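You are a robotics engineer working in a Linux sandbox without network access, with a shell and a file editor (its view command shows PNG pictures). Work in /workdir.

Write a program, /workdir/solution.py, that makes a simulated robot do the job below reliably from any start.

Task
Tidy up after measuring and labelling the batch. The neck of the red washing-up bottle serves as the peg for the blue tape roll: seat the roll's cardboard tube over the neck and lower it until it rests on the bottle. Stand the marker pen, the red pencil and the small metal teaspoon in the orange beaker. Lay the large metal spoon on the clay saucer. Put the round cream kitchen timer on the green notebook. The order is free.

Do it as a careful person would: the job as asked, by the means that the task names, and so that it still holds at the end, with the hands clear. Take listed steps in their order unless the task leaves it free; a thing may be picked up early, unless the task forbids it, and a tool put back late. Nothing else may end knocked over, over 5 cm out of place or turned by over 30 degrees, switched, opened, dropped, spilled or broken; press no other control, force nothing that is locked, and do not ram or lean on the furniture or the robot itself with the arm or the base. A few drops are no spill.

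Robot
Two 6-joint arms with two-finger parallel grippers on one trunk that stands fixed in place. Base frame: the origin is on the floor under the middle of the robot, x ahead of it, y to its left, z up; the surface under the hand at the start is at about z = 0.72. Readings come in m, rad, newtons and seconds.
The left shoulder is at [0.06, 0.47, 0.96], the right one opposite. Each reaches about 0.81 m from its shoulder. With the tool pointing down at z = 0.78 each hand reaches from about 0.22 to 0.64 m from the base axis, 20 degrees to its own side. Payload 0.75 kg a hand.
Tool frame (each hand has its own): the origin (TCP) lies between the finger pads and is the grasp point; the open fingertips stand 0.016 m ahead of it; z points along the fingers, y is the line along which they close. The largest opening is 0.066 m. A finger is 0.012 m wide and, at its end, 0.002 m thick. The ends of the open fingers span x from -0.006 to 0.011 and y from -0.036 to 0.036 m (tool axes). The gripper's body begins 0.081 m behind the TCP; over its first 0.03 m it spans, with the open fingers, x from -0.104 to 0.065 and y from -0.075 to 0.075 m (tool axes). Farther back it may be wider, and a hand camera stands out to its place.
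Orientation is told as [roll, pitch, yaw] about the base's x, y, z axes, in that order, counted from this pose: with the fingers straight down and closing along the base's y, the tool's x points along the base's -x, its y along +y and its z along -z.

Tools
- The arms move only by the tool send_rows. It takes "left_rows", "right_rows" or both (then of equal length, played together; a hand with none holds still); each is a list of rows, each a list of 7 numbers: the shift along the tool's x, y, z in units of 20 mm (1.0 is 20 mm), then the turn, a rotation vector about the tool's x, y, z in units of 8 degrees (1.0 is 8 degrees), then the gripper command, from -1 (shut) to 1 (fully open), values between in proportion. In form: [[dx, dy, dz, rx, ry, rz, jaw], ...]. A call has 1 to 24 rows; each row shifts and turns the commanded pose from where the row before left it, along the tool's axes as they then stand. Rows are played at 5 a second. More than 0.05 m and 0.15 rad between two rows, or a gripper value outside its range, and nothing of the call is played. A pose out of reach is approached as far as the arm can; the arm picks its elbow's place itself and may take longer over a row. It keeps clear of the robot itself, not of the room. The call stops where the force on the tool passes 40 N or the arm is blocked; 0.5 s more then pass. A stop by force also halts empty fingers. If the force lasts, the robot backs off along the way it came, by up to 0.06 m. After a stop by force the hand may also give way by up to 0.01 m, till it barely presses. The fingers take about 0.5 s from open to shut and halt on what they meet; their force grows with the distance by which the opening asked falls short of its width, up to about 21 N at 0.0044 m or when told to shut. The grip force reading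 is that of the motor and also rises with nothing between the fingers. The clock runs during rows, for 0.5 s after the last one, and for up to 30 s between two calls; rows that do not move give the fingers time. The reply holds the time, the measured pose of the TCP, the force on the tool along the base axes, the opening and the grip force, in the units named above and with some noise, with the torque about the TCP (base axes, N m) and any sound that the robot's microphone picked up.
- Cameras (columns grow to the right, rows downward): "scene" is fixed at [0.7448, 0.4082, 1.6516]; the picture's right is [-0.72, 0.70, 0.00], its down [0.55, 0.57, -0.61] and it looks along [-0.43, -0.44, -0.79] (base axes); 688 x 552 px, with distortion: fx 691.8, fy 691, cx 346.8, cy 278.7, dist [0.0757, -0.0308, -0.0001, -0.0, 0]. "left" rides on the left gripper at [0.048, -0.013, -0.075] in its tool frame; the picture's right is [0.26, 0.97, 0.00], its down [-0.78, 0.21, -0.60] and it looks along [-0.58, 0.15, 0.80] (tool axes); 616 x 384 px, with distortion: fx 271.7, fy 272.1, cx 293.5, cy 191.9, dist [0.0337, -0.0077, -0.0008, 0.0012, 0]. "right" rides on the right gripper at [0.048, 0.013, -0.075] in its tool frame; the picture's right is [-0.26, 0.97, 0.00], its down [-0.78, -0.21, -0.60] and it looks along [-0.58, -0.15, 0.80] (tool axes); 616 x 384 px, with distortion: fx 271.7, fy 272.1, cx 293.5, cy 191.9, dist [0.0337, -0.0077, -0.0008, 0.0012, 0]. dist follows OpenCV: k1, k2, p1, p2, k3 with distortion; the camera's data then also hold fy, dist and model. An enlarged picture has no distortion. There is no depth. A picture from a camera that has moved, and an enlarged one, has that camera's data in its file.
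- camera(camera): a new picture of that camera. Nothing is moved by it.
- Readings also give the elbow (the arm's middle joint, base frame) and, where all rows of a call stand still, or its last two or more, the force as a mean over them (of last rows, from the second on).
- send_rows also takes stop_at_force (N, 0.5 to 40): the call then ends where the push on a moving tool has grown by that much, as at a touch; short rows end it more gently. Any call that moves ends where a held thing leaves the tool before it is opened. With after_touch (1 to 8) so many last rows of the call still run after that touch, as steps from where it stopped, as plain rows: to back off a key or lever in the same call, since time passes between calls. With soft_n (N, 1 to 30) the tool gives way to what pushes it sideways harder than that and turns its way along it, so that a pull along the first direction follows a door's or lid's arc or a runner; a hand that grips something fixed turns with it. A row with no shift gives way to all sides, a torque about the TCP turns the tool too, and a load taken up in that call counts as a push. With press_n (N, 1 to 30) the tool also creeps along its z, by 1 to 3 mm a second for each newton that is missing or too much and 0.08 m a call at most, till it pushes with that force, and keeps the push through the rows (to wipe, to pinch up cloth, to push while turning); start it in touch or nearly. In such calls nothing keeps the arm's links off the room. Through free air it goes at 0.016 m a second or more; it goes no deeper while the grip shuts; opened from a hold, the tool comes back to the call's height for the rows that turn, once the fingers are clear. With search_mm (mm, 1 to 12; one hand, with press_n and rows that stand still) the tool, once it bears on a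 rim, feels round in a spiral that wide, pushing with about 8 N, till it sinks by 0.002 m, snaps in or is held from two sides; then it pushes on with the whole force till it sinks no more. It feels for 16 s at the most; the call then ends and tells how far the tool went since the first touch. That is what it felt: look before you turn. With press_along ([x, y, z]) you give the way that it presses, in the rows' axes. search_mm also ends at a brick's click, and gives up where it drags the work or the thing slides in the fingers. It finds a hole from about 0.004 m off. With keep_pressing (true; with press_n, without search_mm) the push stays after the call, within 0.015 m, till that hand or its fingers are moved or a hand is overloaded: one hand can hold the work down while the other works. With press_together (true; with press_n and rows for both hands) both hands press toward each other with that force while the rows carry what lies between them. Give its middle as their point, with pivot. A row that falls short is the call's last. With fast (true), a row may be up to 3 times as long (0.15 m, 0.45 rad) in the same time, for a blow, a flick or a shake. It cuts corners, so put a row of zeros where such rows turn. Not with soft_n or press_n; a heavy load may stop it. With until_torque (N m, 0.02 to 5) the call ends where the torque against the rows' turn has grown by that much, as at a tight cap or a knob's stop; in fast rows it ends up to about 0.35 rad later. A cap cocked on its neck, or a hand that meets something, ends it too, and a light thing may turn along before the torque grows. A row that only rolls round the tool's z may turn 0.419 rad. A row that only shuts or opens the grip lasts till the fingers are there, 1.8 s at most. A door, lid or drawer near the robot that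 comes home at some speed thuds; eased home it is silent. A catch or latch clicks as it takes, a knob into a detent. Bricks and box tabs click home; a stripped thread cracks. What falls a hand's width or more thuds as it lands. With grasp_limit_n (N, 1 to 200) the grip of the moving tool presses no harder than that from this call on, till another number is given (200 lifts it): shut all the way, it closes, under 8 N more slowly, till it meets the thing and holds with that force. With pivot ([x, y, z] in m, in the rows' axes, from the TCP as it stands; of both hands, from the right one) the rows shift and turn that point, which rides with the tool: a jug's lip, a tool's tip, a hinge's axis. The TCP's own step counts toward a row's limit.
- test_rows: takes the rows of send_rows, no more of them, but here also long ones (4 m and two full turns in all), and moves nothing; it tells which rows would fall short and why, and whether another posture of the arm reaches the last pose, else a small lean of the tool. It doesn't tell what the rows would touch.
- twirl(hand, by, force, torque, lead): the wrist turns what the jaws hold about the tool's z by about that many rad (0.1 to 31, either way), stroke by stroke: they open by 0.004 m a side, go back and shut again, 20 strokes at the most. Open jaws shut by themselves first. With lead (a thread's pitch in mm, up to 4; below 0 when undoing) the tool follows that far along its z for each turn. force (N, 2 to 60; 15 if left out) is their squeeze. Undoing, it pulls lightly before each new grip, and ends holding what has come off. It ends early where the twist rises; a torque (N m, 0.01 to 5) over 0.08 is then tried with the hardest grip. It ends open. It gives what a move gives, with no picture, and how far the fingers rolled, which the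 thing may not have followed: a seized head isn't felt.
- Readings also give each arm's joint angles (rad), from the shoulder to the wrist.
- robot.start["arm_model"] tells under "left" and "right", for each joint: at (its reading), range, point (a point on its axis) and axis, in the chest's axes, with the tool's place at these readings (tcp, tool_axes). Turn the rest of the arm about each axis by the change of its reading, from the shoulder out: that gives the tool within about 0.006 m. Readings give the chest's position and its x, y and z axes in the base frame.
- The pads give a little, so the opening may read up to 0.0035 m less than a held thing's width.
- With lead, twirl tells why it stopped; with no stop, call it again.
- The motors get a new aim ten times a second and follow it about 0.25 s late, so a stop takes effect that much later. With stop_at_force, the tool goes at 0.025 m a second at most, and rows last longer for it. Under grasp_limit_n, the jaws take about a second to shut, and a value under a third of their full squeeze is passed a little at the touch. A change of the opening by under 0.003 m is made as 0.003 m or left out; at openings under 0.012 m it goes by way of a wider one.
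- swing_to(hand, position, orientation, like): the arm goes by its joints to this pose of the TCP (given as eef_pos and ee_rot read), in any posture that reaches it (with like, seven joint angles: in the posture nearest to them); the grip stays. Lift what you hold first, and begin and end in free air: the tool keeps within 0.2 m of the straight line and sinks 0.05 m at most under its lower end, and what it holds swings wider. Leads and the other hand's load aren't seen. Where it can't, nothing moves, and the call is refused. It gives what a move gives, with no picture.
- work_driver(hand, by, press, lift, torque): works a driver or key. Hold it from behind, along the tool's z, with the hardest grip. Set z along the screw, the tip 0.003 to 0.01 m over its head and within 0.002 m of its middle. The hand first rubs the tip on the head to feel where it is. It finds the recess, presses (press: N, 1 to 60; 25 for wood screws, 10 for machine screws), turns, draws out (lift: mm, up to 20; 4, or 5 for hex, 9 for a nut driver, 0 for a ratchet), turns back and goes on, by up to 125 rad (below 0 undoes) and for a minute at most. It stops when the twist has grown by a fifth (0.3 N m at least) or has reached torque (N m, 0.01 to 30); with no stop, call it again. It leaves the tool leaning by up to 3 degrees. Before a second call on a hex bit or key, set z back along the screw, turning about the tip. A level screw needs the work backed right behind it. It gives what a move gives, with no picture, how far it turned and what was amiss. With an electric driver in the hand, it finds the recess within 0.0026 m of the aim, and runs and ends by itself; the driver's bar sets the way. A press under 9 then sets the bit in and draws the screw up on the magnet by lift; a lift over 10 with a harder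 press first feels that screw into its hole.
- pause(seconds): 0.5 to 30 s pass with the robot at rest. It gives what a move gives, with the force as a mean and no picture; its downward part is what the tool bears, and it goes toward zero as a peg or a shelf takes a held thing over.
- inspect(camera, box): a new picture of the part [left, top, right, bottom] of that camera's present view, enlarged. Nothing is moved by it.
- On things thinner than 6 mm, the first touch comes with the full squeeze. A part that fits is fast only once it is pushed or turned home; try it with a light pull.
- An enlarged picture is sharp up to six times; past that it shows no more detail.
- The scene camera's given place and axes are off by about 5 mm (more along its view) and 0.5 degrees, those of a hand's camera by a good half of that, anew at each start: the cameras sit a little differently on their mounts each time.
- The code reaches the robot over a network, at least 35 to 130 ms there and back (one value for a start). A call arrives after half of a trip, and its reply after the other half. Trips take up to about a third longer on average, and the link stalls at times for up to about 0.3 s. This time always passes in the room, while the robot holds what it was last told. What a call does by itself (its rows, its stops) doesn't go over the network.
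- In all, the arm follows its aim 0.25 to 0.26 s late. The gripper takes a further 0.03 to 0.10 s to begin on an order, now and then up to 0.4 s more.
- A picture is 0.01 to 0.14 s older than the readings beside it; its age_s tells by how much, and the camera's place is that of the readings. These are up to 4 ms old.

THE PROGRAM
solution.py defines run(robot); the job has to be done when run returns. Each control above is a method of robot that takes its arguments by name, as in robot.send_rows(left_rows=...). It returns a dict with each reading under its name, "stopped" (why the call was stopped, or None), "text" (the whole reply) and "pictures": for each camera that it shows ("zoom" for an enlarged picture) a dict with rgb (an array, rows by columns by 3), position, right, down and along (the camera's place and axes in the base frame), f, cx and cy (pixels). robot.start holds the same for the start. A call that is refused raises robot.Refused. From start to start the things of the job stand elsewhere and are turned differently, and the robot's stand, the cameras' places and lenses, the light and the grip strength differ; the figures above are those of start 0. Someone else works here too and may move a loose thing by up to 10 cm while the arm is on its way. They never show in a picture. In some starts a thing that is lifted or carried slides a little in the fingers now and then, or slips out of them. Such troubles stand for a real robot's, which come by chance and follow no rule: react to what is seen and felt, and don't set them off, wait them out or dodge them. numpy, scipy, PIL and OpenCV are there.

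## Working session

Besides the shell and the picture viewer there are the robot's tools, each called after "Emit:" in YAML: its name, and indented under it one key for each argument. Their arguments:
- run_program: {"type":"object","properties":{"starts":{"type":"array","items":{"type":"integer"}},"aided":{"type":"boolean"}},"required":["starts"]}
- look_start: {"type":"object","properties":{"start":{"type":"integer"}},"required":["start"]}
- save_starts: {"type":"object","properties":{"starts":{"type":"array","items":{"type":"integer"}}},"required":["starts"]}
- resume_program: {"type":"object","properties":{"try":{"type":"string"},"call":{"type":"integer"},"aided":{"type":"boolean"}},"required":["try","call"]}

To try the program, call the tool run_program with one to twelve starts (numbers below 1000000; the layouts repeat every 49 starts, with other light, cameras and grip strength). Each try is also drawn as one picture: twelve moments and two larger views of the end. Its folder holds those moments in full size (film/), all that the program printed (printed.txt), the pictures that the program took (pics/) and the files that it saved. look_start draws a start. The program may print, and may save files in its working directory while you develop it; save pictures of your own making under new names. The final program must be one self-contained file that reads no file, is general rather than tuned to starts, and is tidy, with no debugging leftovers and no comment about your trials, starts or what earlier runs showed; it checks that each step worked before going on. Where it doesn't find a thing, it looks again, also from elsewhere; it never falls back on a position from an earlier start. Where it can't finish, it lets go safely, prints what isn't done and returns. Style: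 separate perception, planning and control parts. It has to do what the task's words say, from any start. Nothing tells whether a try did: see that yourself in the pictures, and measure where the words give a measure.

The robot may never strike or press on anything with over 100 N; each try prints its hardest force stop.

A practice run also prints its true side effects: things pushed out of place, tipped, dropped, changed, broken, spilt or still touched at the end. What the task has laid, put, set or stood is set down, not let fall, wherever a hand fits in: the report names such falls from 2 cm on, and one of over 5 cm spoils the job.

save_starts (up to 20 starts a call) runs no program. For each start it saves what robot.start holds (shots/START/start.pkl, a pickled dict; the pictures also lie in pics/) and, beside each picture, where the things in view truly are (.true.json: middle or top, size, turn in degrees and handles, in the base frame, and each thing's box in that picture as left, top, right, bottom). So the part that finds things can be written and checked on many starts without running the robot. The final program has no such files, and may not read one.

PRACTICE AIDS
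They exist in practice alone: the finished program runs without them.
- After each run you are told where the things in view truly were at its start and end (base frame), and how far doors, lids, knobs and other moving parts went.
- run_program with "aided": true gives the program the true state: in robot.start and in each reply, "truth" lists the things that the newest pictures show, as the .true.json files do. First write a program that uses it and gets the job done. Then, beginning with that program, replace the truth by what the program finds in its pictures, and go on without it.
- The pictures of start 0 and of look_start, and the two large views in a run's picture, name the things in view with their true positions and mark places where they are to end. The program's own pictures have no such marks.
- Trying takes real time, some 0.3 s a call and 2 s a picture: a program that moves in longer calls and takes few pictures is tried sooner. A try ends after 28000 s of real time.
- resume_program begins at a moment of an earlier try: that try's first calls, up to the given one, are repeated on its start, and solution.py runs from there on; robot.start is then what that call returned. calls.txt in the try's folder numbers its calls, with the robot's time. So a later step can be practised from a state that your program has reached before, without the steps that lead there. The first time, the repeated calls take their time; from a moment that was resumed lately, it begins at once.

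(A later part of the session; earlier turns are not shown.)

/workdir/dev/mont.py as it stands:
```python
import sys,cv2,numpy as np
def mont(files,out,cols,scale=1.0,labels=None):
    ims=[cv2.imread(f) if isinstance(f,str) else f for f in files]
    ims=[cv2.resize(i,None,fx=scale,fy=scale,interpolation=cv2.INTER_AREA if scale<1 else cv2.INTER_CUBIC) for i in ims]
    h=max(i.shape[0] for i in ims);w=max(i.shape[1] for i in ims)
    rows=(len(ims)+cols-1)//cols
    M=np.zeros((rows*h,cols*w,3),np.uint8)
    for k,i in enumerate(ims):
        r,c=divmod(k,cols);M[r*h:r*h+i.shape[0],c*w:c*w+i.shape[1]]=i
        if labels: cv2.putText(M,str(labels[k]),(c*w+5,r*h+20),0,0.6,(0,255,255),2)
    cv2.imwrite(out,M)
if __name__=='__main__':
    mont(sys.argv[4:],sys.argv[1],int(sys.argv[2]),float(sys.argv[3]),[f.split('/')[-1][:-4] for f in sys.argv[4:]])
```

```bash
cd /workdir && cat src/p5_plan.py
```

```text
# ======================================================================================
# Planning: how to take each thing and how to set it down
# ======================================================================================

HOPELESS = 10.0


def shortfall(value, wish, least):
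    """A cost that is 0 down to the wished value, 1 at the least value and hopeless below that."""
    lack = np.maximum(wish - value, 0) / (wish - least)
    return np.minimum(lack, 1) ** 2 + (lack > 1) * (HOPELESS + 2 * lack)


def spread(gene, low, high):
    return low + gene * (high - low)


def half_turn(gene):
    return np.pi * (gene > 0.5)


def tilted(toward):
    """Rotations that tilt the vertical toward level vectors, by the angles that their lengths give."""
    return from_rotvec(np.cross(UP, toward).reshape(-1, 3)).reshape(toward.shape + (3,))


def kinship(holds, other):
    """How much (0 to 1) each hold is like another."""
    return np.exp(-np.square((holds - other)[:, :3] / [0.25, 0.25, 0.25, 0.025]).sum((1, 2)))


def pinch(axes, at, height, opening):
    """Tool poses with a point of a thing along x midway between the fingers, and their lowest corner at a height."""
    z = height + 0.0055 * np.abs(axes[:, 2, 0]) + (opening / 2 + 0.002) * np.abs(axes[:, 2, 1])
    tips = np.c_[at[:, 0], (at[:, 2] - z) * axes[:, 2, 1] / axes[:, 1, 1], z]
    return pose(axes, tips - axes @ [0.0025, 0, TIP])


@dataclass(eq=False)
class Chore:
    """A thing and the host where it belongs. Genes from 0 to 1 shape the grasp and the setting down;
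    the fourth and fifth choose between half turns.
    grasps(genes) gives tool poses in the thing's frame and their cost. settings(genes, hold), for the thing's poses
    in the tool frame, gives its way (n, k, 4, 4) in the host's frame and the cost of that."""

    thing: str
    host: str
    opening: float      # of the jaws before the grasp
    widths: tuple       # the readings of the jaws that a good grasp gives
    loosened: float     # of the jaws when they let go
    dive = 0.0          # how far past the planned grasp the fingers are sent, so that they meet the table
    snug = 0.0          # by how much less room than usual the hand has at the host
    play = 0.008        # how far the host may give way while the thing is lowered
    early = 0.05        # how far above its place the thing may come to bear
    round = tall = False

    def approach(self, tool):
        """The offset from which the hand comes to the grasp."""
        return UP * 0.06 + 0 * tool[..., :3, 2]

    def retreat(self, tool, thing):
        """Offsets (n, 2, 3) by which the hand leaves what it has set down."""
        return self.approach(tool)[:, None] * np.array([[0.5], [1.1]])

    def rests(self, T):
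        """Where in the host's frame the thing may come to rest, the likeliest pose first, when let go at pose T."""
        return T[None]

    def as_shift(self):
        """The chore with the holds that serve to bring the thing to another place on the table."""
        return self


@dataclass(eq=False)
class StandStick(Chore):
    """Taken near one end, raised upright and put into the beaker with its foot on the floor."""

    half_length: float
    radius: float       # where it is taken
    foot_radius: float
    insets: tuple       # how far from its end it may be taken
    roll: float         # how far the hand may lean about its length
    middle_roll: float  # the same, where it is taken by its middle
    either_way: bool    # whether either end may go down
    dive: float
    play, early = 0.028, 0.018

    def grasps(self, g):
        lean, roll = spread(g[:, 0], -0.6, 0.87), spread(g[:, 1], -self.roll, self.roll)
        end = half_turn(g[:, 3]) * self.either_way
        axes = turn(0, roll) @ tool_axes(end, lean, half_turn(g[:, 4]))
        at = np.outer((spread(g[:, 2], *self.insets) - self.half_length) * np.cos(end), EX) + UP * self.radius
        cost = (roll / self.roll) ** 2 + 0.6 * (lean / 0.87) ** 2 + 0.5 * (g[:, 2] - 0.5) ** 2
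        return pinch(axes, at, 0.0 if self.dive else 0.002, self.opening), cost

    def settings(self, g, hold):
        tool = inverse(hold)
        down = np.outer(-np.sign(tool[:, 0, 3]), EX)
        ahead = unit(tool[:, :3, 2] * [0, 1, 1])
        upright = np.stack([ahead, np.cross(ahead, down), -down], 1)
        foot = level_vector(g[:, 1] * (0.03 - self.foot_radius), 2 * np.pi * g[:, 2])
        crossing = level_vector(g[:, 3] * (0.035 - self.radius), 2 * np.pi * g[:, 4])
        tilt = (crossing - foot) / BEAKER_RIM
        entry = level_vector(g[:, 5] * 0.02, 2 * np.pi * g[:, 6]) + UP * (BEAKER_RIM + 0.025)
        early = np.linspace(1, 0, 6)[:, None]
        last = foot + np.outer(BEAKER_FLOOR + spread(g[:, 8], 0.006, 0.014), UP)
        feet = early * entry[:, None] + (1 - early) * last[:, None]
        axes = tilted(tilt[:, None] - early * EX * 0.45 * g[:, 7, None, None]) @ upright[:, None]
        ways = pose(axes, feet) @ shift(-down * self.half_length - UP * self.radius)[:, None]
        rolling = (norm(foot + crossing) / 0.04) ** 2 * self.either_way
        cost = 0.5 * np.maximum(1 - norm(tilt) / 0.25, 0) ** 2 + 0.4 * rolling + 0.3 * (g[:, [5, 7, 8]] ** 2).sum(1)
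        return pose(turn(2, 2 * np.pi * g[:, 0]), np.zeros(3))[:, None] @ ways, cost

    def rests(self, T):
        upward = T[:3, 0] * np.sign(T[2, 0])
        foot = apply(T, self.radius * UP[None])[0] - upward * self.half_length
        toward = unit(upward * [1, 1, 0])
        ahead = foot @ toward
        to_rim = np.sqrt(max(ahead ** 2 + (0.0415 - self.radius) ** 2 - norm(foot[:2]) ** 2, 0)) - ahead
        tipping = from_rotvec(np.cross(upward, unit(toward * to_rim + UP * (BEAKER_RIM - BEAKER_FLOOR))))
        return pose(tipping, np.r_[foot[:2], BEAKER_FLOOR]) @ shift(-foot) @ T[None]

    def as_shift(self):
        return replace(self, insets=(0.7 * self.half_length, 1.15 * self.half_length), roll=self.middle_roll)


class LaySpoon(Chore):
    """Taken by the edges of its handle and laid with the bowl on the saucer's floor and the handle on the rim."""

    dive, snug = 0.002, 0.005

    def grasps(self, g):
        lean, roll, along = spread(g[:, 0], -0.75, 0.75), spread(g[:, 1], -0.6, 0.6), spread(g[:, 2], -0.058, -0.012)
        height = np.interp(along, [-0.06, -0.04, 0.0], [0.003, 0.006, 0.0135])
        axes = turn(0, roll) @ tool_axes(0.0, lean, half_turn(g[:, 4]))
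        cost = 2.5 * (roll / 0.6) ** 2 + 0.6 * (lean / 0.75) ** 2 + (g[:, 2] - 0.3) ** 2
        cost += shortfall(height - 0.014 * np.abs(np.sin(roll)), 0.004, 0.001)
        return pinch(axes, np.c_[along, 0 * along, height], 0.0, self.opening), cost

    @staticmethod
    def lying(roll):
        bowl = pose(turn(1, 0.15) @ turn(0, roll), np.multiply.outer(0.007 * np.sin(roll) ** 2, UP) + [0.025, 0, 0.019])
        return bowl @ shift([-0.065, 0, -0.012])

    def settings(self, g, hold):
        roll, heights = spread(g[:, 1], -1.3, 1.3), np.array([0.06, 0.03, 0]) + 0.008 * g[:, 2:3]
        ways = pose(turn(2, 2 * np.pi * g[:, :1]), heights[..., None] * UP) @ self.lying(roll)[:, None]
        return ways, 1.5 * roll ** 2 + 0.4 * g[:, 2] ** 2

    def rests(self, T):
        return pose(turn(2, bearing(T[:3, 0]) + np.array([0, -0.1, 0.1])), -0.002 * UP) @ self.lying(0.0)


class HangTape(Chore):
    """Taken by its wall, with the fingers leaning well past the cap, and lowered over the neck onto the shoulder."""

    SEAT, snug, round = 0.128, 0.005, True

    def grasps(self, g):
        lean = spread(g[:, 1], -1.0, 1.0)
        axes = tool_axes(0.0, lean, half_turn(g[:, 4]))
        tips = np.outer(0.004 * np.sin(lean), EX) + [0, 0.047, 0.021] + axes[:, :, 2] * 0.011
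        around = pose(turn(2, 2 * np.pi * g[:, 0]), np.zeros(3))
        return around @ pose(axes, tips - axes @ [0.0025, 0, TIP]), 4 * shortfall(np.abs(lean), 0.92, 0.4)

    def settings(self, g, hold):
        fingers = inverse(hold)[:, :3, 2] * [1, 1, 0]
        tilt = -fingers[:, None] * 0.5 * g[:, 1, None, None] * np.array([1, 1, 0.5, 0, 0])[:, None]
        heights = np.array([0.25, 0.21, 0.18, 0.155, self.SEAT]) + 0.04 * norm(tilt) + 0.008 * g[:, 2:3]
        ways = pose(turn(2, 2 * np.pi * g[:, :1]) @ tilted(tilt), heights[..., None] * UP)
        return ways, g[:, 1] ** 2 + 3 * g[:, 2] ** 2

    def retreat(self, tool, thing):
        outward = unit((tool[:, :3, 3] - thing[:, :3, 3]) * [1, 1, 0])
        return np.stack([UP * 0.03 + 0 * outward, UP * 0.045 + 0.03 * outward], 1)

    def rests(self, T):
        return pose(tilted(np.vstack([0.11 * k * circle(max(6 * k, 1)) for k in range(6)])), self.SEAT * UP)


class PutTimer(Chore):
    """Taken by its body, under the dial, and set on the middle of the notebook."""

    round = tall = True

    def grasps(self, g):
        axes = tool_axes(2 * np.pi * g[:, 0], spread(g[:, 1], 0.55, 0.9), half_turn(g[:, 4]))
        tips = UP * 0.019 + axes[:, :, 2] * 0.007
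        return pose(axes, tips - axes @ [0.0025, 0, TIP]), 0.8 * (g[:, 1] - 0.65) ** 2

    def settings(self, g, hold):
        aside = level_vector(0.025 * g[:, 1], 2 * np.pi * g[:, 2])
        return pose(turn(2, 2 * np.pi * g[:, :1]), aside[:, None] + np.outer([0.08, 0.058, 0.013], UP)), g[:, 1] ** 2

    def approach(self, tool):
        return -0.06 * tool[..., :3, 2]

    def rests(self, T):
        return shift([[T[0, 3], T[1, 3], 0.013]])


def all_chores():
    return [
        PutTimer("timer", "notebook", opening=FULL_OPENING, widths=(0.054, 0.0635), loosened=FULL_OPENING),
        HangTape("tape", "bottle", opening=0.036, widths=(0.012, 0.022), loosened=0.024),
        LaySpoon("spoon", "saucer", opening=0.024, widths=(EMPTY, 0.013), loosened=0.022),
        StandStick("teaspoon", "beaker", opening=0.024, widths=(EMPTY, 0.012), loosened=0.02, half_length=0.07,
                   radius=0.002, foot_radius=0.012, insets=(0.016, 0.03), roll=0.1, middle_roll=0.42,
                   either_way=False, dive=0.003),
        StandStick("marker", "beaker", opening=0.034, widths=(0.013, 0.023), loosened=0.03, half_length=0.0675,
                   radius=0.009, foot_radius=0.009, insets=(0.012, 0.026), roll=0.35, middle_roll=0.35,
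                   either_way=True, dive=0.0),
        StandStick("pencil", "beaker", opening=0.024, widths=(0.003, 0.011), loosened=0.02, half_length=0.086,
                   radius=0.00375, foot_radius=0.004, insets=(0.018, 0.055), roll=0.16, middle_roll=0.16,
                   either_way=True, dive=0.003)]


@dataclass
class Plan:
    side: str
    genes: np.ndarray
    cost: float
    hold: np.ndarray        # the thing's pose in the tool frame
    taking: np.ndarray      # postures: hovering, halfway, grasping, lifted
    setting: np.ndarray     # postures from the entry to the release, and two of the retreat


class Planner:
    """Breeds grasps and settings of one chore for one arm, for the world as it is known now."""

    GRASP_GENES, GENES = 5, 14

    def __init__(self, world, chore, arm, goal=None):
        """With a goal, the thing is to be laid there on the table instead of on its host."""
        self.chore = chore if goal is None else chore.as_shift()
        self.side, self.model, self.goal = arm.side, arm.model, goal
        self.thing, self.host = world.poses[chore.thing], world.poses.get(chore.host)
        self.load = world.shapes[chore.thing].balls
        self.bad_grasps = world.bad_grasps[chore.thing]
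        self.around = self.beside_host = self.at_host = world.obstacles(arm.side, without=[chore.thing])
        if goal is None:
            self.beside_host = world.obstacles(arm.side, without=[chore.thing, chore.host])
            self.at_host = self.beside_host + shrunk(world.solids(chore.host), chore.snug)

    def ways(self, genes, holds):
        if self.goal is None:
            ways, cost = self.chore.settings(genes[:, self.GRASP_GENES:], holds)
            return self.host @ ways, cost
        turned = pose(turn(2, 2 * np.pi * genes[:, -1:] * self.chore.round), np.outer([0.065, 0.045, 0.001], UP))
        return self.goal @ turned, 0.0

    def stroke(self, T):
        """The easier of the two postures for each series of tool poses (n, k, 4, 4), and its strain."""
        q = self.model.solve_near(T[:, None], self.model.solve(T[:, T.shape[1] // 2])[:, :, None])
        others = np.delete(np.minimum(q - self.model.LOW, self.model.HIGH - q), 2, -1).min((-1, -2))
        strain = (shortfall(others, 0.25, 0.05) + 2 * shortfall(q[..., 2].min(-1), 1.05, 0.5)
                  + shortfall(-q[..., 2].max(-1), -2.35, -2.75) + 0.05 * np.abs(q[..., 3]).max(-1) ** 2
                  + shortfall(-np.abs(np.diff(q[..., 3])).max(-1), -0.15, -0.6))
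        best = strain.argmin(1)
        return q[np.arange(len(q)), best], strain.min(1)

    def rate(self, genes, hold=None):
        """Cost, hold and postures for each set of genes. With a hold given, the thing is in the hand already,
        and less room will do."""
        chore, count = self.chore, len(genes)
        if hold is None:
            grasps, cost = chore.grasps(genes)
            holds, tool = inverse(grasps), self.thing @ grasps
            back = chore.approach(tool)
            offsets = np.stack([back, back / 2, 0 * back, UP * 0.05 + 0 * back], 1)
            taking, strain = self.stroke(shift(offsets) @ tool[:, None])
            cost = cost + strain + sum(1.5 * kinship(holds, bad) for bad in self.bad_grasps)
        else:
            holds, cost, taking = np.broadcast_to(hold, (count, 4, 4)), np.zeros(count), np.zeros((count, 0, 6))
        ways, awkward = self.ways(genes, holds)
        tools = ways @ inverse(holds)[:, None]
        leaving = shift(chore.retreat(tools[:, -1], ways[:, -1])) @ tools[:, -1:]
        setting, strain = self.stroke(np.concatenate([tools, leaving], 1))
        cost = cost + awkward + strain + 0.7 * effort(taking[:, -1:] - setting[:, :1]).sum(1) ** 2

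        chosen = np.argsort(np.maximum(cost, HOPELESS), kind="stable")[:300]
        crowding = np.full(count, 1e3)
        hand, load = Space(self.side, self.model, self.at_host, chore.loosened), carried(ways[chosen], self.load)
        gaps = [hand.clearance(setting[chosen], at_table=self.goal is not None).min(1),
                hand.gap(load[:, :-1]).min(1) + 0.003,
                replace(hand, prisms=self.beside_host).gap(load[:, -1]) + 0.003]
        if hold is None:
            hand = Space(self.side, self.model, self.around, chore.opening)
            gaps.append(np.minimum(hand.clearance(taking[chosen, 1:], at_table=True).min(1),
                                   replace(hand, opening=FULL_OPENING).clearance(taking[chosen, 0]) - 0.005))
        crowding[chosen] = sum(1.5 * shortfall(gap, 0.016, 0.002 if hold is None else -0.002) for gap in gaps)
        return cost + crowding, holds, taking, setting

    def plan(self, genes, hold=None):
        return Plan(self.side, genes, *(part[0] for part in self.rate(genes[None], hold)))

    def best(self, hold=None, seed=0):
        chance = np.random.default_rng(seed)
        genes = chance.random((3000, self.GENES))
        for size in np.geomspace(0.25, 0.02, 16):
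            genes = genes[np.argsort(self.rate(genes, hold)[0])]
            kinds = (genes[:, 3:5] > 0.5) @ [1, 2]
            elders = np.vstack([genes[kinds == kind][:8] for kind in range(4)])
            young, mates = elders[chance.integers(len(elders), size=(2, 268))]
            young = np.where(chance.random(young.shape) < 0.15, mates, young)
            young = young + chance.normal(0, size, young.shape) * (chance.random(young.shape) < 0.4)
            young = np.where(chance.random(young.shape) < 0.03, chance.random(young.shape), young)
            genes = np.vstack([elders, np.where(chance.random(young.shape) < 0.5, young % 1, np.clip(young, 0, 1))])
        return self.plan(genes[self.rate(genes, hold)[0].argmin()], hold)


def cheapest(planners, hold=None, good=3.0):
    """The best plan of some planners, which try again while it is not good. None if all are hopeless."""
    plans = []
    for seed in range(3):
        plans += [planner.best(hold, seed) for planner in planners]
        best = min(plans, key=lambda plan: plan.cost)
        if best.cost < good:
            break
    return best if best.cost < HOPELESS else None


def free_places(world, name, count):
    """Poses on the middle of the table, within reach of both arms, where a thing has room."""
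    chance = np.random.default_rng(0)
    yaws = chance.uniform(-np.pi, np.pi, 400)
    poses = pose(turn(2, yaws), chance.uniform([0.3, -0.25, TABLE], [0.52, 0.25, TABLE], (400, 3)))
    room = least_gap(world.obstacles("left", without=[name]), carried(poses, world.shapes[name].balls))
    return poses[np.argsort(-np.minimum(room, 0.04) + 0.02 * np.abs(poses[:, 1, 3]))[:count]]


def next_move(world, chore, arms):
    """A plan that brings a thing to its host, or else to a place on the table from where one does, and that place."""
    plan = cheapest([Planner(world, chore, arm) for arm in arms])
    if plan:
        return plan, None
    for place in free_places(world, chore.thing, 10):
        later = copy(world)
        later.poses = {**world.poses, chore.thing: place}
        plan = cheapest([Planner(world, chore, arm, place) for arm in arms])
        if plan and cheapest([Planner(later, chore, arm) for arm in arms]):
            return plan, place
    raise Impasse(f"no arm has a way to move the {chore.thing}")


def rolled_flat(shape, hold):
    """The hold of a flat handle that has rolled over between the pads, which now lie on its faces."""
    gripped = shape.balls[np.argsort(norm(shape.balls[:, :3] - inverse(hold)[:3, 3]))[:3], :3]
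    face = unit(UP - EX * np.polyfit(gripped[:, 0], gripped[:, 2], 1)[0])
    pad = hold[1, :3] * np.copysign(1, hold[1, :3] @ face)
    roll = from_rotvec(unit(np.cross(face, pad)) * np.arccos(min(face @ pad, 1)))
    return hold @ pose(roll, gripped[0]) @ shift(-gripped[0])
```

```bash
cd /workdir && cat src/p3_find.py; cat dev/show.py dev/lib.py dev/debug.py
```

```text
# ======================================================================================
# Perception: what the things look like
# ======================================================================================

BEAKER_FLOOR, BEAKER_RIM = 0.004, 0.115


def colour(*ways):
    """One or two sets of weights on log red, green and blue, either of which rises by about 1.5 onto a thing."""
    return np.array([ways[0], ways[-1]], float)


BLUE, GREEN, RED, ORANGE = colour([-1.5, 0, 1.5]), colour([-4, 4, 0]), colour([2.5, -2.5, 0]), colour([4, -1, -3])
PALE, BRIGHT, DARK = colour([-2.5, 0, 3.3]), colour([-0.7, 0, 3.3]), colour([-2.3, 0, 0])
METAL, CLAY, DUSTY = colour([-2.5, 0, 0], [-2, 0, 3]), colour([7, -7, 0], [2.5, 0, 0]), colour([-5, 8, 0])


def edges(at, tangent, tint, front=0.0, back=0.0, radius=0.0, span=0.0, slack=0.0):
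    """Edge elements (n, 8, 3). Each shows while its front faces the eye and its back does not. With a radius it is
    the side of a rod, which a span flattens. Slack is how far the real edge may be from it."""
    sizes = np.multiply.outer(radius, EX) + np.multiply.outer(slack, EY)
    return np.stack(np.broadcast_arrays(at, tangent, *tint, front, back, span, sizes), 1).astype(np.float32)


def border(at, face, outward, tint, crease=False, slack=0.0):
    """The border of a face: a marking on it, or a crease that shows only against what lies behind."""
    return edges(at, np.cross(face, outward), tint, face, outward * crease, slack=slack)


def rim(z, radius, tint, count=24, crease=False, slack=0.0):
    """A circle on an upward face."""
    return border(circle(count) * radius + UP * z, UP, circle(count), tint, crease, slack)


def band(z, radius, tint, toward, count=16, crease=False, slack=0.0):
    """A circle round an upright wall, where the colour ends toward the top (1) or the bottom (-1)."""
    return border(circle(count) * radius + UP * z, circle(count), UP * toward, tint, crease, slack)


def flanks(z, radius, tint, span=0.0, slack=0.0):
    """Both sides of an upright body, which may be wider along x."""
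    at, span = np.outer(z, UP), np.multiply.outer(span, EX)
    return np.vstack([edges(at, UP * way, tint, radius=radius, span=span, slack=slack) for way in (1, -1)])


def laid(elements, height):
    """Edges of an upright body after it is laid along the x axis at a height."""
    elements[:, [0, 1, 4, 5, 6]] = elements[:, [0, 1, 4, 5, 6]] @ turn(1, np.pi / 2).T
    elements[:, 0, 2] += height
    return elements


def spot(at, inner, outer, tint, count=8):
    """A patch of colour, told from a ring round it."""
    return edges(at + circle(count) * (inner + outer) / 2, np.cross(UP, circle(count)), tint, slack=(outer - inner) / 2)


@dataclass(eq=False)
class Shape:
    """A thing in its own frame: origin on the table under its middle, x along its length."""

    outline: np.ndarray     # all its edges
    core: np.ndarray        # a few edges that look alike at every turn about the hub
    solids: list            # prisms that hold it
    hub: float = 0.0
    turns: float = 0.0      # the angle after which it looks the same again; 0 if it is round
    balls: np.ndarray = None
    region: tuple = ((0.19, -0.68), (0.78, 0.48))

    @property
    def thin(self):
        return self.turns > np.pi

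    @property
    def height(self):
        return max(solid[-1] for solid in self.solids)

    @property
    def width(self):
        return norm(corners_of(self.solids)[:, :2]).max()


def spoon_shape(scale):
    x, z, half = np.array([[-88, -75, -60, -40, -20, 0, 15, 28],
                           [2, 1.5, 3, 6, 10, 13.5, 16, 16.5],
                           [5.5, 5.7, 5.3, 4.6, 3.8, 3, 2.7, 2.9]]) * 0.001 * scale
    along = np.linspace(x[0], x[-1], 16)
    spine, width = np.c_[along, 0 * along, np.interp(along, x, z)], np.interp(along, x, half)
    ring, size = circle(24)[np.r_[:11, 14:24]], np.array([0.0298, 0.0195, 0]) * scale
    bowl, across = np.array([0.0647, 0, 0.012]) * scale, np.cross(UP, unit(ring * size[[1, 0, 2]]))
    outline = [edges(spine, EX * way, METAL, radius=0.001, span=np.outer(width - 0.001, EY), slack=slack)
               for way in (1, -1) for slack in (0, 0.004)]
    outline += [edges(bowl + ring * size, across, METAL, UP), edges(bowl + ring * size, across, DARK, UP, slack=0.006)]
    tail = np.outer(np.linspace(-0.002, 0.002, 5), EY) + [-0.0945 * scale, 0, 0.002]
    outline += [edges(tail, -EY, METAL, slack=slack) for slack in (0, 0.002, 0.004)]
    balls = np.vstack([np.c_[spine, width], np.c_[bowl + ring[::2] * (size - [0.005, 0.005, 0]), [0.005] * 11],
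                       np.r_[bowl - UP * 0.006 * scale, 0.006 * scale]])
    solids = [prism((-0.03 * scale, 0), 0, 0.017 * scale, 0.006 * scale, half=(0.06 * scale, 0)),
              prism(bowl, 0, 0.014 * scale, 0.02 * scale, half=(0.01 * scale, 0))]
    core = spot(bowl, 0.017 * scale, 0.034 * scale, METAL, 12)
    return Shape(np.vstack(outline), core, solids, bowl[0], 2 * np.pi, balls)


def stick_shape(half_length, radius, outline, hub, tint):
    along = np.linspace(radius - half_length, half_length - radius, 20)
    balls = np.c_[along, 0 * along, 0 * along + radius, 0 * along + radius]
    return Shape(laid(np.vstack(outline), radius), spot([hub, 0, radius], 0, radius + 0.008, tint),
                 [prism((0, 0), 0, 2 * radius, radius, half=(half_length - radius, 0))], hub, 2 * np.pi, balls)


def marker_shape():
    ends = [part for z, way in ((-0.0675, -1), (0.0675, 1)) for part in (
        band(z, 0.008, DARK, way, 8, crease=True),
        border(circle(8) * 0.008 + UP * z, UP * way, circle(8), DARK, crease=True))]
    barrel = flanks(np.linspace(-0.055, 0.014, 10), 0.0087, PALE)
    caps = [flanks(np.r_[-0.064, np.linspace(0.022, 0.062, 7)], 0.0093, DARK),
            band(0.0185, 0.009, DARK, -1, 12), band(-0.06, 0.009, DARK, 1, 12)]
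    return stick_shape(0.0675, 0.009, [barrel, *caps, *ends], 0.043, DARK)


def pencil_shape():
    shaft = [flanks(np.linspace(-0.06, 0.069, 16), 0.00375, RED),
             band(-0.063, 0.0035, RED, -1, 8), band(0.0725, 0.0035, RED, 1, 8)]
    eraser = [flanks(np.linspace(-0.084, -0.079, 3), 0.0035, colour(PALE[0], RED[0])), band(-0.077, 0.0035, RED, 1, 8)]
    return stick_shape(0.086, 0.00375, shaft + eraser, 0.005, RED)


def bottle_shape():
    z = np.array([10, 25, 105, 115, 125, 135, 145, 160, 175, 188]) * 0.001
    wide = np.array([39, 39, 39, 39, 39, 37, 34, 27, 20, 15]) * 0.001
    deep = np.array([25, 25, 25, 25, 25, 23, 21, 18.5, 16.5, 14]) * 0.001
    outline = [flanks(z, deep, RED, wide - deep, slack=0.002), flanks([0.197, 0.2, 0.204, 0.208], 0.015, PALE),
               band(0.195, 0.015, PALE, -1), rim(0.21, 0.015, PALE, 16, crease=True)]
    solids = [prism((0, 0), 0, top, deep[k], half=(wide[k] - deep[k], 0)) for k, top in enumerate(z[5:], 4)]
    solids += [prism((0, 0), 0, 0.21, 0.0155), prism((0, 0), 0, 0.225, 0.01)]
    core = [flanks(z[2:], (wide + deep)[2:] / 2, RED, slack=0.012), flanks([0.2, 0.207], 0.015, PALE, slack=0.008)]
    return Shape(np.vstack(outline), np.vstack(core), solids, turns=np.pi)


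def notebook_shape():
    half, along = np.array([0.0745, 0.105, 0]), np.linspace(-0.9, 0.9, 12)[:, None]
    sides = [border((out + along * np.cross(UP, out)) * half + UP * 0.013, UP, out, GREEN, slack=slack)
             for out in (EX, EY, -EX, -EY) for slack in (0.003, 0.012)]
    solids = [prism((0, 0), 0, 0.013, 0.003, half=half)]
    return Shape(np.vstack(sides), spot(UP * 0.013, 0.066, 0.135, GREEN, 24), solids, turns=np.pi)


def round_shape(outline, solids, **more):
    outline = np.vstack(outline)
    return Shape(outline, outline[::2], solids, **more)


def all_shapes():
    """The things, in the order in which they are looked for: large and plain ones first."""
    wall, lit, deep = np.linspace(0.01, 0.105, 10), colour(ORANGE[0], -DARK[0]), colour(ORANGE[0], 1.5 * DARK[0])
    return {
        "bottle": bottle_shape(),
        "vinegar": round_shape(
            [band(0.178, 0.093, BLUE, -1, 48, slack=0.006), band(0.247, 0.093, BLUE, 1, 48, slack=0.006),
             rim(0.39, 0.026, PALE, crease=True, slack=0.004), flanks([0.365, 0.375, 0.385], 0.026, PALE, slack=0.004)],
            [prism((0, 0), 0, 0.33, 0.096), prism((0, 0), 0, 0.36, 0.07), prism((0, 0), 0, 0.39, 0.03)],
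            region=((0.64, -0.46), (0.86, -0.11))),
        "basin": round_shape(
            [rim(0.105, 0.16, BLUE * 2, 64, slack=0.008), rim(0.105, 0.13, PALE, 32, slack=0.045)],
            [prism((0, 0), 0, 0.11, 0.165), prism((0, 0), 0, 0.15, 0.12)], region=((0.6, -0.74), (0.82, -0.4))),
        "beaker": round_shape(
            [rim(0.115, 0.044, lit, 32, crease=True), flanks(wall, 0.0355 + 0.074 * wall, lit),
             band(0, 0.0355, lit, -1, crease=True), rim(0.115, 0.0415, deep, 24)],
            [prism((0, 0), 0, 0.06, 0.04, hole=0.033), prism((0, 0), 0.06, 0.115, 0.044, hole=0.039)]),
        "timer": round_shape(
            [edges(circle(40) * 0.024 + UP * 0.0545, np.cross(UP, circle(40)), BRIGHT, back=circle(40), radius=0.006),
             spot(UP * 0.06, 0.015, 0.042, BRIGHT, 16),
             flanks([0.01, 0.02, 0.03, 0.04, 0.045, 0.05], 0.0305, colour(BRIGHT[0], DARK[0])),
             band(0.0358, 0.031, DARK, 1, 16)],
            [prism((0, 0), 0, 0.06, 0.031)],
            balls=np.vstack([np.c_[circle(8) * 0.016 + UP * z, [0.015] * 8] for z in (0.015, 0.045)])),
        "tape": round_shape(
            [rim(0.025, 0.056, BLUE, 32, crease=True), rim(0.025, 0.041, -BLUE, 32),
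             flanks([0.006, 0.019], 0.056, BLUE), band(0, 0.056, BLUE, -1, 32, crease=True)],
            [prism((0, 0), 0, 0.025, 0.056, hole=0.038)],
            balls=np.vstack([np.c_[circle(24) * 0.047 + UP * z, [0.009] * 24] for z in (0.007, 0.018)])),
        "saucer": round_shape(
            [rim(0.026, 0.075, CLAY, 48), rim(0.026, 0.075, CLAY, 24, slack=0.012),
             rim(0.006, 0.06, DUSTY, 24, crease=True)],
            [prism((0, 0), 0, 0.028, 0.075, hole=0.062)]),
        "notebook": notebook_shape(),
        "marker": marker_shape(),
        "pencil": pencil_shape(),
        "spoon": spoon_shape(1.0),
        "teaspoon": spoon_shape(0.741)}


# ======================================================================================
# Perception: finding things
# ======================================================================================

CHANCE_FIT, CLEAR_FIT = 0.3, 0.72
RELUCTANCE = 2.0        # evidence that it takes to believe in a shift of 1 m


def astride(view, elements, poses, gap):
    """For each pose and edge, a point just inside and one just outside of it, and whether it faces the view."""
    at, tangent, _, _, front, back, span, sizes = np.moveaxis(elements, 1, 0)
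    poses = np.float32(poses)
    sight = np.float32(apply(inverse(poses), view.eye[None])) - at
    across = np.cross(tangent, sight)
    distance = np.sqrt(np.einsum("kni,kni->kn", across, across)) + np.float32(1e-6)
    across /= distance[..., None]
    radius = sizes[:, 0] + np.abs(along_each(across, span))
    shows = (along_each(sight, front) >= 0) & (along_each(sight, back) <= 0) & (distance > 1.3 * radius)
    radius /= np.sqrt(np.maximum(1 - (radius / distance) ** 2, 0.4))
    gap = np.maximum(np.maximum(sizes[:, 1], np.float32(gap)), distance * np.float32(1.2 / view.focal[0]))
    offsets = np.stack([np.where(radius > 0, np.maximum(radius - gap, 0), -gap), radius + gap])
    return apply(poses, at + across * offsets[..., None]), shows


def contrasts(view, elements, poses, gap):
    """For each pose and edge, how clearly (-1 to 1) the view shows that edge, and whether it could."""
    points, shows = astride(view, elements, poses, gap)
    tones, seen = view.tones_at(points)
    step = tones[0] - tones[1]
    if view.any_colour:
        rise = 2.5 * (norm(step) - 0.1)
    else:
        rise = np.maximum(along_each(step, elements[:, 2]), along_each(step, elements[:, 3]))
    return np.tanh(rise), shows & seen[0] & seen[1]


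def along_each(vectors, directions):
    return np.einsum("kni,ni->kn", vectors, directions)


def evidence(views, elements, poses, gap):
    """How much better than by chance the views show the edges at each pose, and how much of them they could show.
    A view counts by its sharpness at that place."""
    total, shown = np.zeros((2, len(poses)))
    middles = apply(poses, np.float64(elements[:, 0].mean(0, keepdims=True)))[:, 0]
    extent = norm(np.ptp(elements[:, 0], axis=0)) / 2
    for view in views:
        pixel = norm(middles - view.eye) / view.focal[0]
        beside = np.abs(view.project(middles) - view.size / 2) - view.size / 2
        inside = np.flatnonzero(beside.max(1) < 1.5 * extent / pixel)
        for part in np.array_split(inside, len(inside) // 1500 + 1) if len(inside) else ():
            clear, seen = contrasts(view, elements, poses[part], gap)
            weight = 1.3 / (1 + (pixel[part] / max(0.001, 0.012 * extent)) ** 2)
            total[part] += weight * ((clear - CHANCE_FIT) * seen).mean(1)
            shown[part] += weight * seen.mean(1)
    return total, shown


@dataclass
class Sighting:
    T: np.ndarray
    evidence: float
    shown: float

    @property
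    def fit(self):
        """Mean clearness of the edges that could be seen; it is low where few could."""
        return self.evidence / max(self.shown, 0.35) + CHANCE_FIT


def judge(shape, views, T):
    return Sighting(T, *(part[0] for part in evidence(views, shape.outline, T[None], 0.002)))


def displacement(shape, A, B):
    """How far the ends of a thing are apart between poses, on average."""
    ends = np.array([EX, -EX, EY, -EY])[:2 if shape.turns else 4] * shape.width
    return norm(apply(A, ends) - apply(B, ends)).mean(-1)


def polish(shape, views, T, moves, size=0.003):
    """Climb to the best fitting pose near T. Moves (n, 6) are the ways in which it may change, each about 1 m long."""
    steps = np.array([np.zeros(len(moves)), *np.eye(len(moves)), *-np.eye(len(moves)),
                      *np.random.default_rng(0).normal(0, 0.8, (8 * len(moves), len(moves)))]) @ moves
    start = T
    for scale in size * 0.5 ** np.arange(int(np.log2(size / 0.0003)) + 1):
        for _ in range(6):
            poses = T @ pose(from_rotvec(steps[:, :3] * scale), steps[:, 3:] * scale)
            total, shown = evidence(views, shape.outline, poses, max(scale, 0.0012))
            best = np.argmax(total - RELUCTANCE * displacement(shape, poses, start))
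            T = poses[best]
            if best == 0:
                break
    return Sighting(T, total[best], shown[best])


def level_moves(shape, T):
    """Shifts over the table and, unless it is round, turns about the vertical, in the axes of a thing at pose T."""
    x, y, z = T[:3, :3]
    return np.array([np.r_[0 * x, x], np.r_[0 * y, y], np.r_[z / shape.width, 0 * z]])[:3 if shape.turns else 2]


def best_of(values, count):
    return np.argsort(-values)[:count]


def likeliest(shape, views, poses, count=4):
    """A few distinct poses, out of many, that fit the views best."""
    if len(poses) > 3000:
        poses = poses[best_of(evidence(views, shape.outline[::3], poses, 0.004)[0], 2000)]
    poses, found = poses[best_of(evidence(views, shape.outline, poses, 0.003)[0], 2000)], []
    while len(poses) and len(found) < count:
        found.append(poses[0])
        marks = apply(poses, np.outer([-1, 1], EX if shape.turns else UP) * 0.05)
        poses = poses[norm(marks - marks[0]).max(1) > 0.012]
    return found


def level_poses(shape, views, spots):
    """Poses worth trying for a thing that stands or lies as usual, with its hub on one of the spots."""
    spots = spots[best_of(evidence(views, shape.core, shift(spots - EX * shape.hub), 0.004)[0], 600)]
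    yaws = np.arange(0, shape.turns + 1e-6, 0.06)
    return (pose(turn(2, yaws), spots[:, None]) @ shift(-EX * shape.hub)).reshape(-1, 4, 4)


def strongest(sightings):
    return max(sightings, key=lambda sighting: sighting.evidence)


def search(shape, leading, views, spots):
    """The best sighting of a thing on a level. The leading views propose and all views judge."""
    if not len(spots):
        return Sighting(np.eye(4), 0.0, 0.0)
    starts = likeliest(shape, leading, level_poses(shape, leading, spots))
    best = strongest(polish(shape, views, T, level_moves(shape, T)) for T in starts)
    if shape.thin:
        T = best.T @ pose(turn(2, np.pi), 2 * shape.hub * EX)
        return strongest([best, polish(shape, views, T, level_moves(shape, T))])
    return best


def search_in_hand(shape, views, tool, hold):
    """The hold of a thing that may have slid or swung between the pads. It takes clear evidence to change it."""
    pads = shift([0.0025, 0, 0.012])
    axes, centre = hold[:3, :3], (inverse(hold) @ pads)[:3, 3]
    moves = np.vstack([np.c_[np.zeros((3, 3)), axes * [[1], [0.5], [1]]],
                       np.r_[axes[1], np.cross(centre, axes[1])] / (2 * shape.width)])
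    best = polish(shape, views, tool @ hold, moves, 0.0015)
    if best.fit < CLEAR_FIT:
        swing, across, along = combinations(
            np.arange(-0.72, 0.73, 0.03), np.arange(-0.006, 0.007, 0.003), np.arange(-0.018, 0.019, 0.003))
        lengthwise = unit(hold[:3, 0] * [1, 0, 1]) if shape.turns else EX
        slides = np.outer(along, lengthwise) + np.outer(across, np.cross(EY, lengthwise))
        poses = tool @ pads @ pose(turn(1, swing), np.zeros(3)) @ shift(slides) @ inverse(pads) @ hold
        other = strongest(polish(shape, views, T, moves) for T in likeliest(shape, views, poses, 3))
        best = other if other.fit > best.fit + 0.2 else best
    return inverse(tool) @ best.T if best.fit > CLEAR_FIT else hold
"""show.py run:dumps:thing[:half[:p]] ...  -> m.png (p = plain, without outlines)"""
from lib import *
import sys
SH=all_shapes();ims=[];lab=[];C={}
for a in sys.argv[1:]:
    run,ns,name,*r=a.split(':')
    if run not in C: C[run]=load_dump(run)
    for n in map(int,ns.split(',')):
        e=C[run][n];P=dict(e.get('after',e['poses']))
        if 'in_hand' in e: P[e['held']]=e['in_hand']
        T=P.get(name,e['poses'].get(name))
        for p in e['views'][:2]:
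            v=unpack(p);im=plain(v)
            if len(r)<2:
                for m in {name,e['held']}|{g for g,h in e['hosts'].items() if h==name}:
                    if m in P: draw(v,SH[m],P[m],im)
            hand=v.source[0]!='scene'
            ims.append(cv2.resize(im[:,116:500],(350,350)) if hand else crop(v,im,T,float(r[0]) if r else 0.11,SH[name].height*0.6,350));lab.append('%s#%d'%(run[4:],n))
mont(ims,'m.png',min(4,len(ims)),1,lab)
import glob
def load(pattern='p[0-9]*.py'):
    g={'__name__':'lib'}
    import sys,types
    m=types.ModuleType('sol');sys.modules['sol']=m
    for f in sorted(glob.glob('/workdir/src/'+pattern)):
        exec(compile(open(f).read(),f,'exec'),m.__dict__)
    return m
S=load()
globals().update({k:v for k,v in S.__dict__.items() if not k.startswith('__')})
np.set_printoptions(precision=3,suppress=True,linewidth=220)
import pickle
class FakeRobot:
    def __init__(s,start): s.start=start
def load_log(run):
    d=pickle.load(open(f'/workdir/dev/data/{run}.pkl' if isinstance(run,int) else '/workdir/runs/%s/log.pkl'%run,'rb'))
    for e in d['trace']:
        if 'picture' in e and e['picture']['rgb'].ndim==1: e['picture']['rgb']=cv2.imdecode(e['picture']['rgb'],1)
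    return d
from mont import mont
def calibrated(run,count=99):
    d=load_log(run);rig=Rig(FakeRobot(d['start']));cal=rig.calibration;cal.errors=d['errors']
    for a in rig.arms.values(): a.model=cal.model(a.side)
    views=[]
    for e in d['trace']:
        c=e.get('camera')
        if c is None or c=='full' or len(views)>=count: continue
        rig.reply=e['reply']
        v=View(e['picture'],cal.scene if c=='scene' else cal.camera(c,rig.arms[c].q));v.cam=c;v.about=e.get('about');v.reply=e['reply']
        [v.hide(a.balls()) for a in rig.arms.values()];views.append(v)
    return d,rig,views
def tpose(t,z=TABLE): return pose(turn(2,np.radians(t['yaw'])),[*t['centre'][:2],z])
def plane_img(v,T,ur,vr,res,ax=(0,1),off=0.0,step=0.01):
    U,V=np.meshgrid(np.arange(ur[0],ur[1],res),np.arange(vr[1],vr[0],-res));P=np.zeros(U.shape+(3,))+off
    P[...,ax[0]]=U;P[...,ax[1]]=V
    im,seen=v.sample(v.rgb,apply(T,P.reshape(-1,3)).reshape(P.shape));im=im[...,::-1].copy()
    if step:
        from geo import grid
        grid(im,ur,vr,res,step)
    return im,seen.mean()
RUNS={0:'006_start0',1:'007_start1',2:'007_start2',3:'007_start3',4:'007_start4',5:'008_start5',**{k:'009_start%d'%k for k in range(6,10)},**{k:'010_start%d'%k for k in range(10,20)}}
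def truths(d):
    """truth by name at start, and latest at each entry"""
    return {t['name']:t for t in d['start']['truth']}
NAMES={'bottle':'washing-up liquid','beaker':'orange beaker','timer':'kitchen timer','tape':'masking tape','saucer':'plant saucer','notebook':'notebook','marker':'marker pen','pencil':'pencil','spoon':'spoon','teaspoon':'teaspoon'}
def draw(v,shape,T,im=None,gap=0.0012):
    """edge elements coloured by their contrast"""
    if im is None: im=np.ascontiguousarray(np.clip(v.rgb[...,::-1],0,255).astype(np.uint8))
    at,tg,col,c2,fr,bk,sp,sl=np.moveaxis(shape.outline,1,0);sight=apply(inverse(T),v.eye[None])-at;n=unit(np.cross(tg,sight));r=(sl[:,0]+abs((n*sp).sum(1)))[:,None]
    c,s=contrasts(v,shape.outline,T[None],gap)
    for p,ci,si in zip(v.project(apply(T,at+n*r)),c[0],s[0]):
        if si: cv2.circle(im,tuple((p*16).astype(int).tolist()),20,(0,255,0) if ci>0.5 else (0,255,255) if ci>0.1 else (255,0,255),-1,cv2.LINE_AA,4)
    return im
def crop(v,im,T,half=0.11,z=0.02,out=300):
    c=T[:3,3]+UP*z;p=v.project(c[None])[0];h=half*v.focal[0]/norm(c-v.eye);s=out/2/h
    return cv2.warpAffine(im,np.array([[s,0,out/2-p[0]*s],[0,s,out/2-p[1]*s]]),(out,out),flags=cv2.INTER_CUBIC if s>1 else cv2.INTER_AREA)
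def true_pose(k,d,name): return pickle.load(open('/workdir/dev/gauge.pkl','rb'))[k]@tpose(truths(d)[NAMES[name]])
def load_dump(run):
    run='/workdir/runs/'+run
    return pickle.load(open(run+'/dump.pkl','rb'))
def unpack(p):
    rgb=cv2.imdecode(p['rgb'],1);v=View(dict(rgb=rgb,f=p['focal'][0],fy=p['focal'][1],cx=p['centre'][0],cy=p['centre'][1],dist=p['lens']),p['T']);v.source=p['source']
    v.range=cv2.imdecode(p['mask'],0)*np.uint8(255);return v
def world_of(e,after=False):
    w=World();w.poses=dict(e['after' if after else 'poses']);w.hosts=dict(e['hosts']);w.doubted=set(e['doubted']);w.unexplored=set();return w
def plain(v): return np.ascontiguousarray(np.clip(v.rgb[...,::-1],0,255).astype(np.uint8))


# ---------------- development hooks (not part of the final program)
import pickle,time,traceback
LOG=open('log.txt','w');DUMP=[];T0=time.time();_print=print
def log(*a): _print('%4.0f'%(time.time()-T0),*a,file=LOG,flush=True)
def print(*a): _print(*a);log('PRINT',*[str(x).replace('; the commanded pose is now the measured one','') for x in a])
NAMES={'bottle':'washing-up liquid','beaker':'orange beaker','timer':'kitchen timer','tape':'masking tape','saucer':'plant saucer','notebook':'notebook','marker':'marker pen','pencil':'pencil','spoon':'spoon','teaspoon':'teaspoon'}
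def mm(v,f='%.0f'): return ','.join(f%(x*1000) for x in np.ravel(v))
class Spy:
    def __init__(s,r): s.r=r;s.start=r.start;s.Refused=r.Refused;s.n=0;s.truth={t['name']:t for t in r.start.get('truth',[])}
    def __getattr__(s,name):
        def f(**k):
            out=getattr(s.r,name)(**k);s.n+=1
            for t in out.get('truth',[]) or []: s.truth[t['name']]=t
            if 'icrophone' in out.get('text',''): log('   SOUND call',s.n,[l[:120] for l in out['text'].split('\n') if 'icrophone' in l])
            return out
        return f
def true_of(name):
    t=WORKER[0].rig.robot.truth.get(NAMES.get(name))
    return 'true %s yaw %s tilt %s'%(mm(np.subtract(t['centre'],UP*TABLE)),t.get('yaw'),t.get('tilt')) if t else ''
def pack(v):
    g=min(1,255/np.percentile(v.rgb[::4,::4],99.9))
    return dict(rgb=cv2.imencode('.jpg',np.clip(np.where(v.rgb>0,np.maximum(v.rgb*g,3),0),0,255).astype(np.uint8),[cv2.IMWRITE_JPEG_QUALITY,97,cv2.IMWRITE_JPEG_SAMPLING_FACTOR,cv2.IMWRITE_JPEG_SAMPLING_FACTOR_444])[1],T=v.T.copy(),focal=v.focal,centre=v.centre,lens=v.lens,source=('hand' if v.lens.any() else 'scene',None),mask=cv2.imencode('.png',(v.range>0).astype(np.uint8))[1])
LASTV=[None];NOTE=[];DEPTH=[0]
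def dump(w,views,kind):
    if LASTV[0] is not views[0]:
        W=WORKER[0];LASTV[0]=views[0]
        DUMP.append(dict(kind=kind,call=W.rig.robot.n,views=[pack(v) for v in views],poses=dict(w.poses),hosts=dict(w.hosts),doubted=set(w.doubted),held=W.held,hold=W.hold,truth=dict(W.rig.robot.truth),tools={a.side:a.pose for a in W.arms}))
    return len(DUMP)-1
def noting(f,tag):
    def new(*a,**k):
        s=f(*a,**k);NOTE.append('%s %.2f/%.1f'%(tag,s.fit,s.shown));return s
    return new
search=noting(search,'s');_nearby=World.nearby
def nearby(w,name,views):
    h=judge(w.shapes[name],views,w.poses[name]);s=_nearby(w,name,views);NOTE[:]=['here %.2f/%.1f other %.2f by %.0f'%(h.fit,h.shown,s.fit,1000*displacement(w.shapes[name],s.T,w.poses[name]))];return s
World.nearby=nearby
def watch(kind):
    old=getattr(World,kind)
    def new(w,name,views,*a,**k):
        n=dump(w,views,kind);before=w.poses.get(name);host=w.hosts.get(name);wit=len(w.witnesses.get(name,[]))
        if not DEPTH[0]: NOTE.clear()
        DEPTH[0]+=1
        try: old(w,name,views,*a,**k)
        finally: DEPTH[0]-=1
        DUMP[n]['after']=dict(w.poses)
        if DEPTH[0]: return
        T=w.poses.get(name);d=0 if before is None or T is None else displacement(w.shapes[name],before,T)
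        if kind=='confirm' and (wit or host=='beaker') and w.hosts.get(name)==host and w.knows(name) and d==0: return
        if kind=='confirm' and name=='tape': NOTE.append(true_of(name)[-8:])
        if kind=='confirm' and host!='beaker': s=judge(w.shapes[name],w.unobscured(name,views,host),T);NOTE.append('%.2f'%s.fit)
        if kind=='track' and not NOTE and d<0.002: return
        if kind=='find' and before is None and T is not None and (n==0 or len(w.witnesses[name])>2 and float(NOTE[-1][2:6])>0.62): return
        log('  #%d'%n,kind,name,*NOTE,*(['at',mm(T[:3,3]-UP*TABLE),'yaw %.0f'%np.degrees(bearing(T[:3,0])),'moved %.1f'%(d*1000)] if T is not None else []),'' if w.knows(name) else 'DOUBT',true_of(name) if d>0.004 or not w.knows(name) else '')
    setattr(World,kind,new)
for kind in ('track','find','confirm','refine'): watch(kind)
_sih=search_in_hand
CEN={'timer':0.017,'tape':0.0125,'spoon':0.0085,'teaspoon':0.0065,'marker':0.009,'pencil':0.00375}
def resid(W,T):
    t=W.rig.robot.truth.get(NAMES[W.held]);host=[c.host for c in W.chores if c.thing==W.held][0];h=W.rig.robot.truth.get(NAMES[host])
    if not t or not h: return ''
    d=t['centre']+(W.world.poses[host][:3,3]-h['centre'])*[1,1,0]-apply(T,UP[None]*CEN[W.held])[0]
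    return '%s tilt%+.0f'%(mm(d),t['tilt']-np.degrees(np.arccos(np.clip(T[2,2],-1,1))))
def search_in_hand(shape,views,tool,hold):
    W=WORKER[0];n=dump(W.world,[RAW[0],views[1]],'hand');h=_sih(shape,views,tool,hold);tw=twist_between(hold,h);DUMP[n]['in_hand']=tool@h
    log('  #%d'%n,'in hand %.2f'%judge(shape,views,tool@h).fit,'resid',resid(W,tool@hold),*(['-> shift',mm(tw[3:]),'swing %.0f'%np.degrees(tw[1]),'resid',resid(W,tool@h)] if tw.any() and norm(tw[3:])>0.0015 else []));return h
RAW=[None];_sv=Rig.scene_view
def scene_view(r,*a): RAW[0]=_sv(r,*a);return RAW[0]
Rig.scene_view=scene_view
_retake=Arm.retake_aim
def retake_aim(a):
    p=a.pose;_retake(a);log('   retake',a.side,'moved',mm(a.pose[:3,3]-p[:3,3]))
Arm.retake_aim=retake_aim
_cheapest=cheapest
def cheapest(planners,*a,**k):
    p=_cheapest(planners,*a,**k)
    log('PLAN',planners[0].chore.thing,'' if planners[0].goal is None else 'relay',*((p.side,'%.1f'%p.cost,np.round(p.genes[:3],2)) if p else ['none']));return p
def moved(kind):
    old=getattr(Worker,kind)
    def new(w,chore,arm,*a):
        r=old(w,chore,arm,*a)
        log('  ',kind,'call',w.rig.robot.n,'w',mm(arm.opening,'%.1f') if kind=='take' else '',true_of(chore.thing),'' if kind=='take' else 'thought '+mm(apply(w.world.poses[chore.thing],UP[None]*w.world.shapes[chore.thing].height/2)-UP*TABLE));return r
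    setattr(Worker,kind,new)
for kind in ('take','set_down'): moved(kind)
_jaws=Arm.set_jaws
def set_jaws(a,o,**k):
    _jaws(a,o,**k)
    if o==0: log('   shut call',a.rig.robot.n,'w',mm(a.opening,'%.1f'),'tcp',mm(a.pose[:3,3]-UP*TABLE))
Arm.set_jaws=set_jaws
LAGS=[];_pl=Arm.play
def play(a,aims,**k):
    q,aim=a.q,a.aim
    try: _pl(a,aims,**k)
    finally: LAGS.append(dict(side=a.side,q0=q,aim0=aim,aims=aims,q=a.q,held=WORKER[0].held,stopped=a.rig.reply['stopped'],call=a.rig.robot.n,F=a.reading('contact_force'),w=a.opening,adrift=a.adrift))
Arm.play=play
WORKER=[None];_init=Worker.__init__
def __init__(s,robot): WORKER[0]=s;_init(s,robot)
Worker.__init__=__init__
_run=run
def run(robot):
    try: _run(Spy(robot))
    except Exception: log(traceback.format_exc());raise
    finally:
        import resource
        pickle.dump(LAGS,open('lags.pkl','wb'));pickle.dump(DUMP,open('dump.pkl','wb'));log('end, calls',WORKER[0].rig.robot.n,'MB',resource.getrusage(resource.RUSAGE_SELF).ru_maxrss//1024)
_lower=Arm.lower;_follow=Arm.follow;STEPS=[]
def follow(a,path,*x):
    _follow(a,path,*x);STEPS.append('%s/%.0f'%(mm(a.pose[2,3]-a.model.forward(path[-1])[2,3]),a.reading('contact_force')[2]))
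Arm.follow=follow
def lower(a,T):
    STEPS.clear();r=_lower(a,T);log('   lower',*STEPS,'miss',mm(a.pose[:3,3]-T[:3,3]));return r
Arm.lower=lower
_likeness=likeness
def likeness(*a):
    r=_likeness(*a);log('   likeness %.2f'%r,true_of('timer'));return r
```

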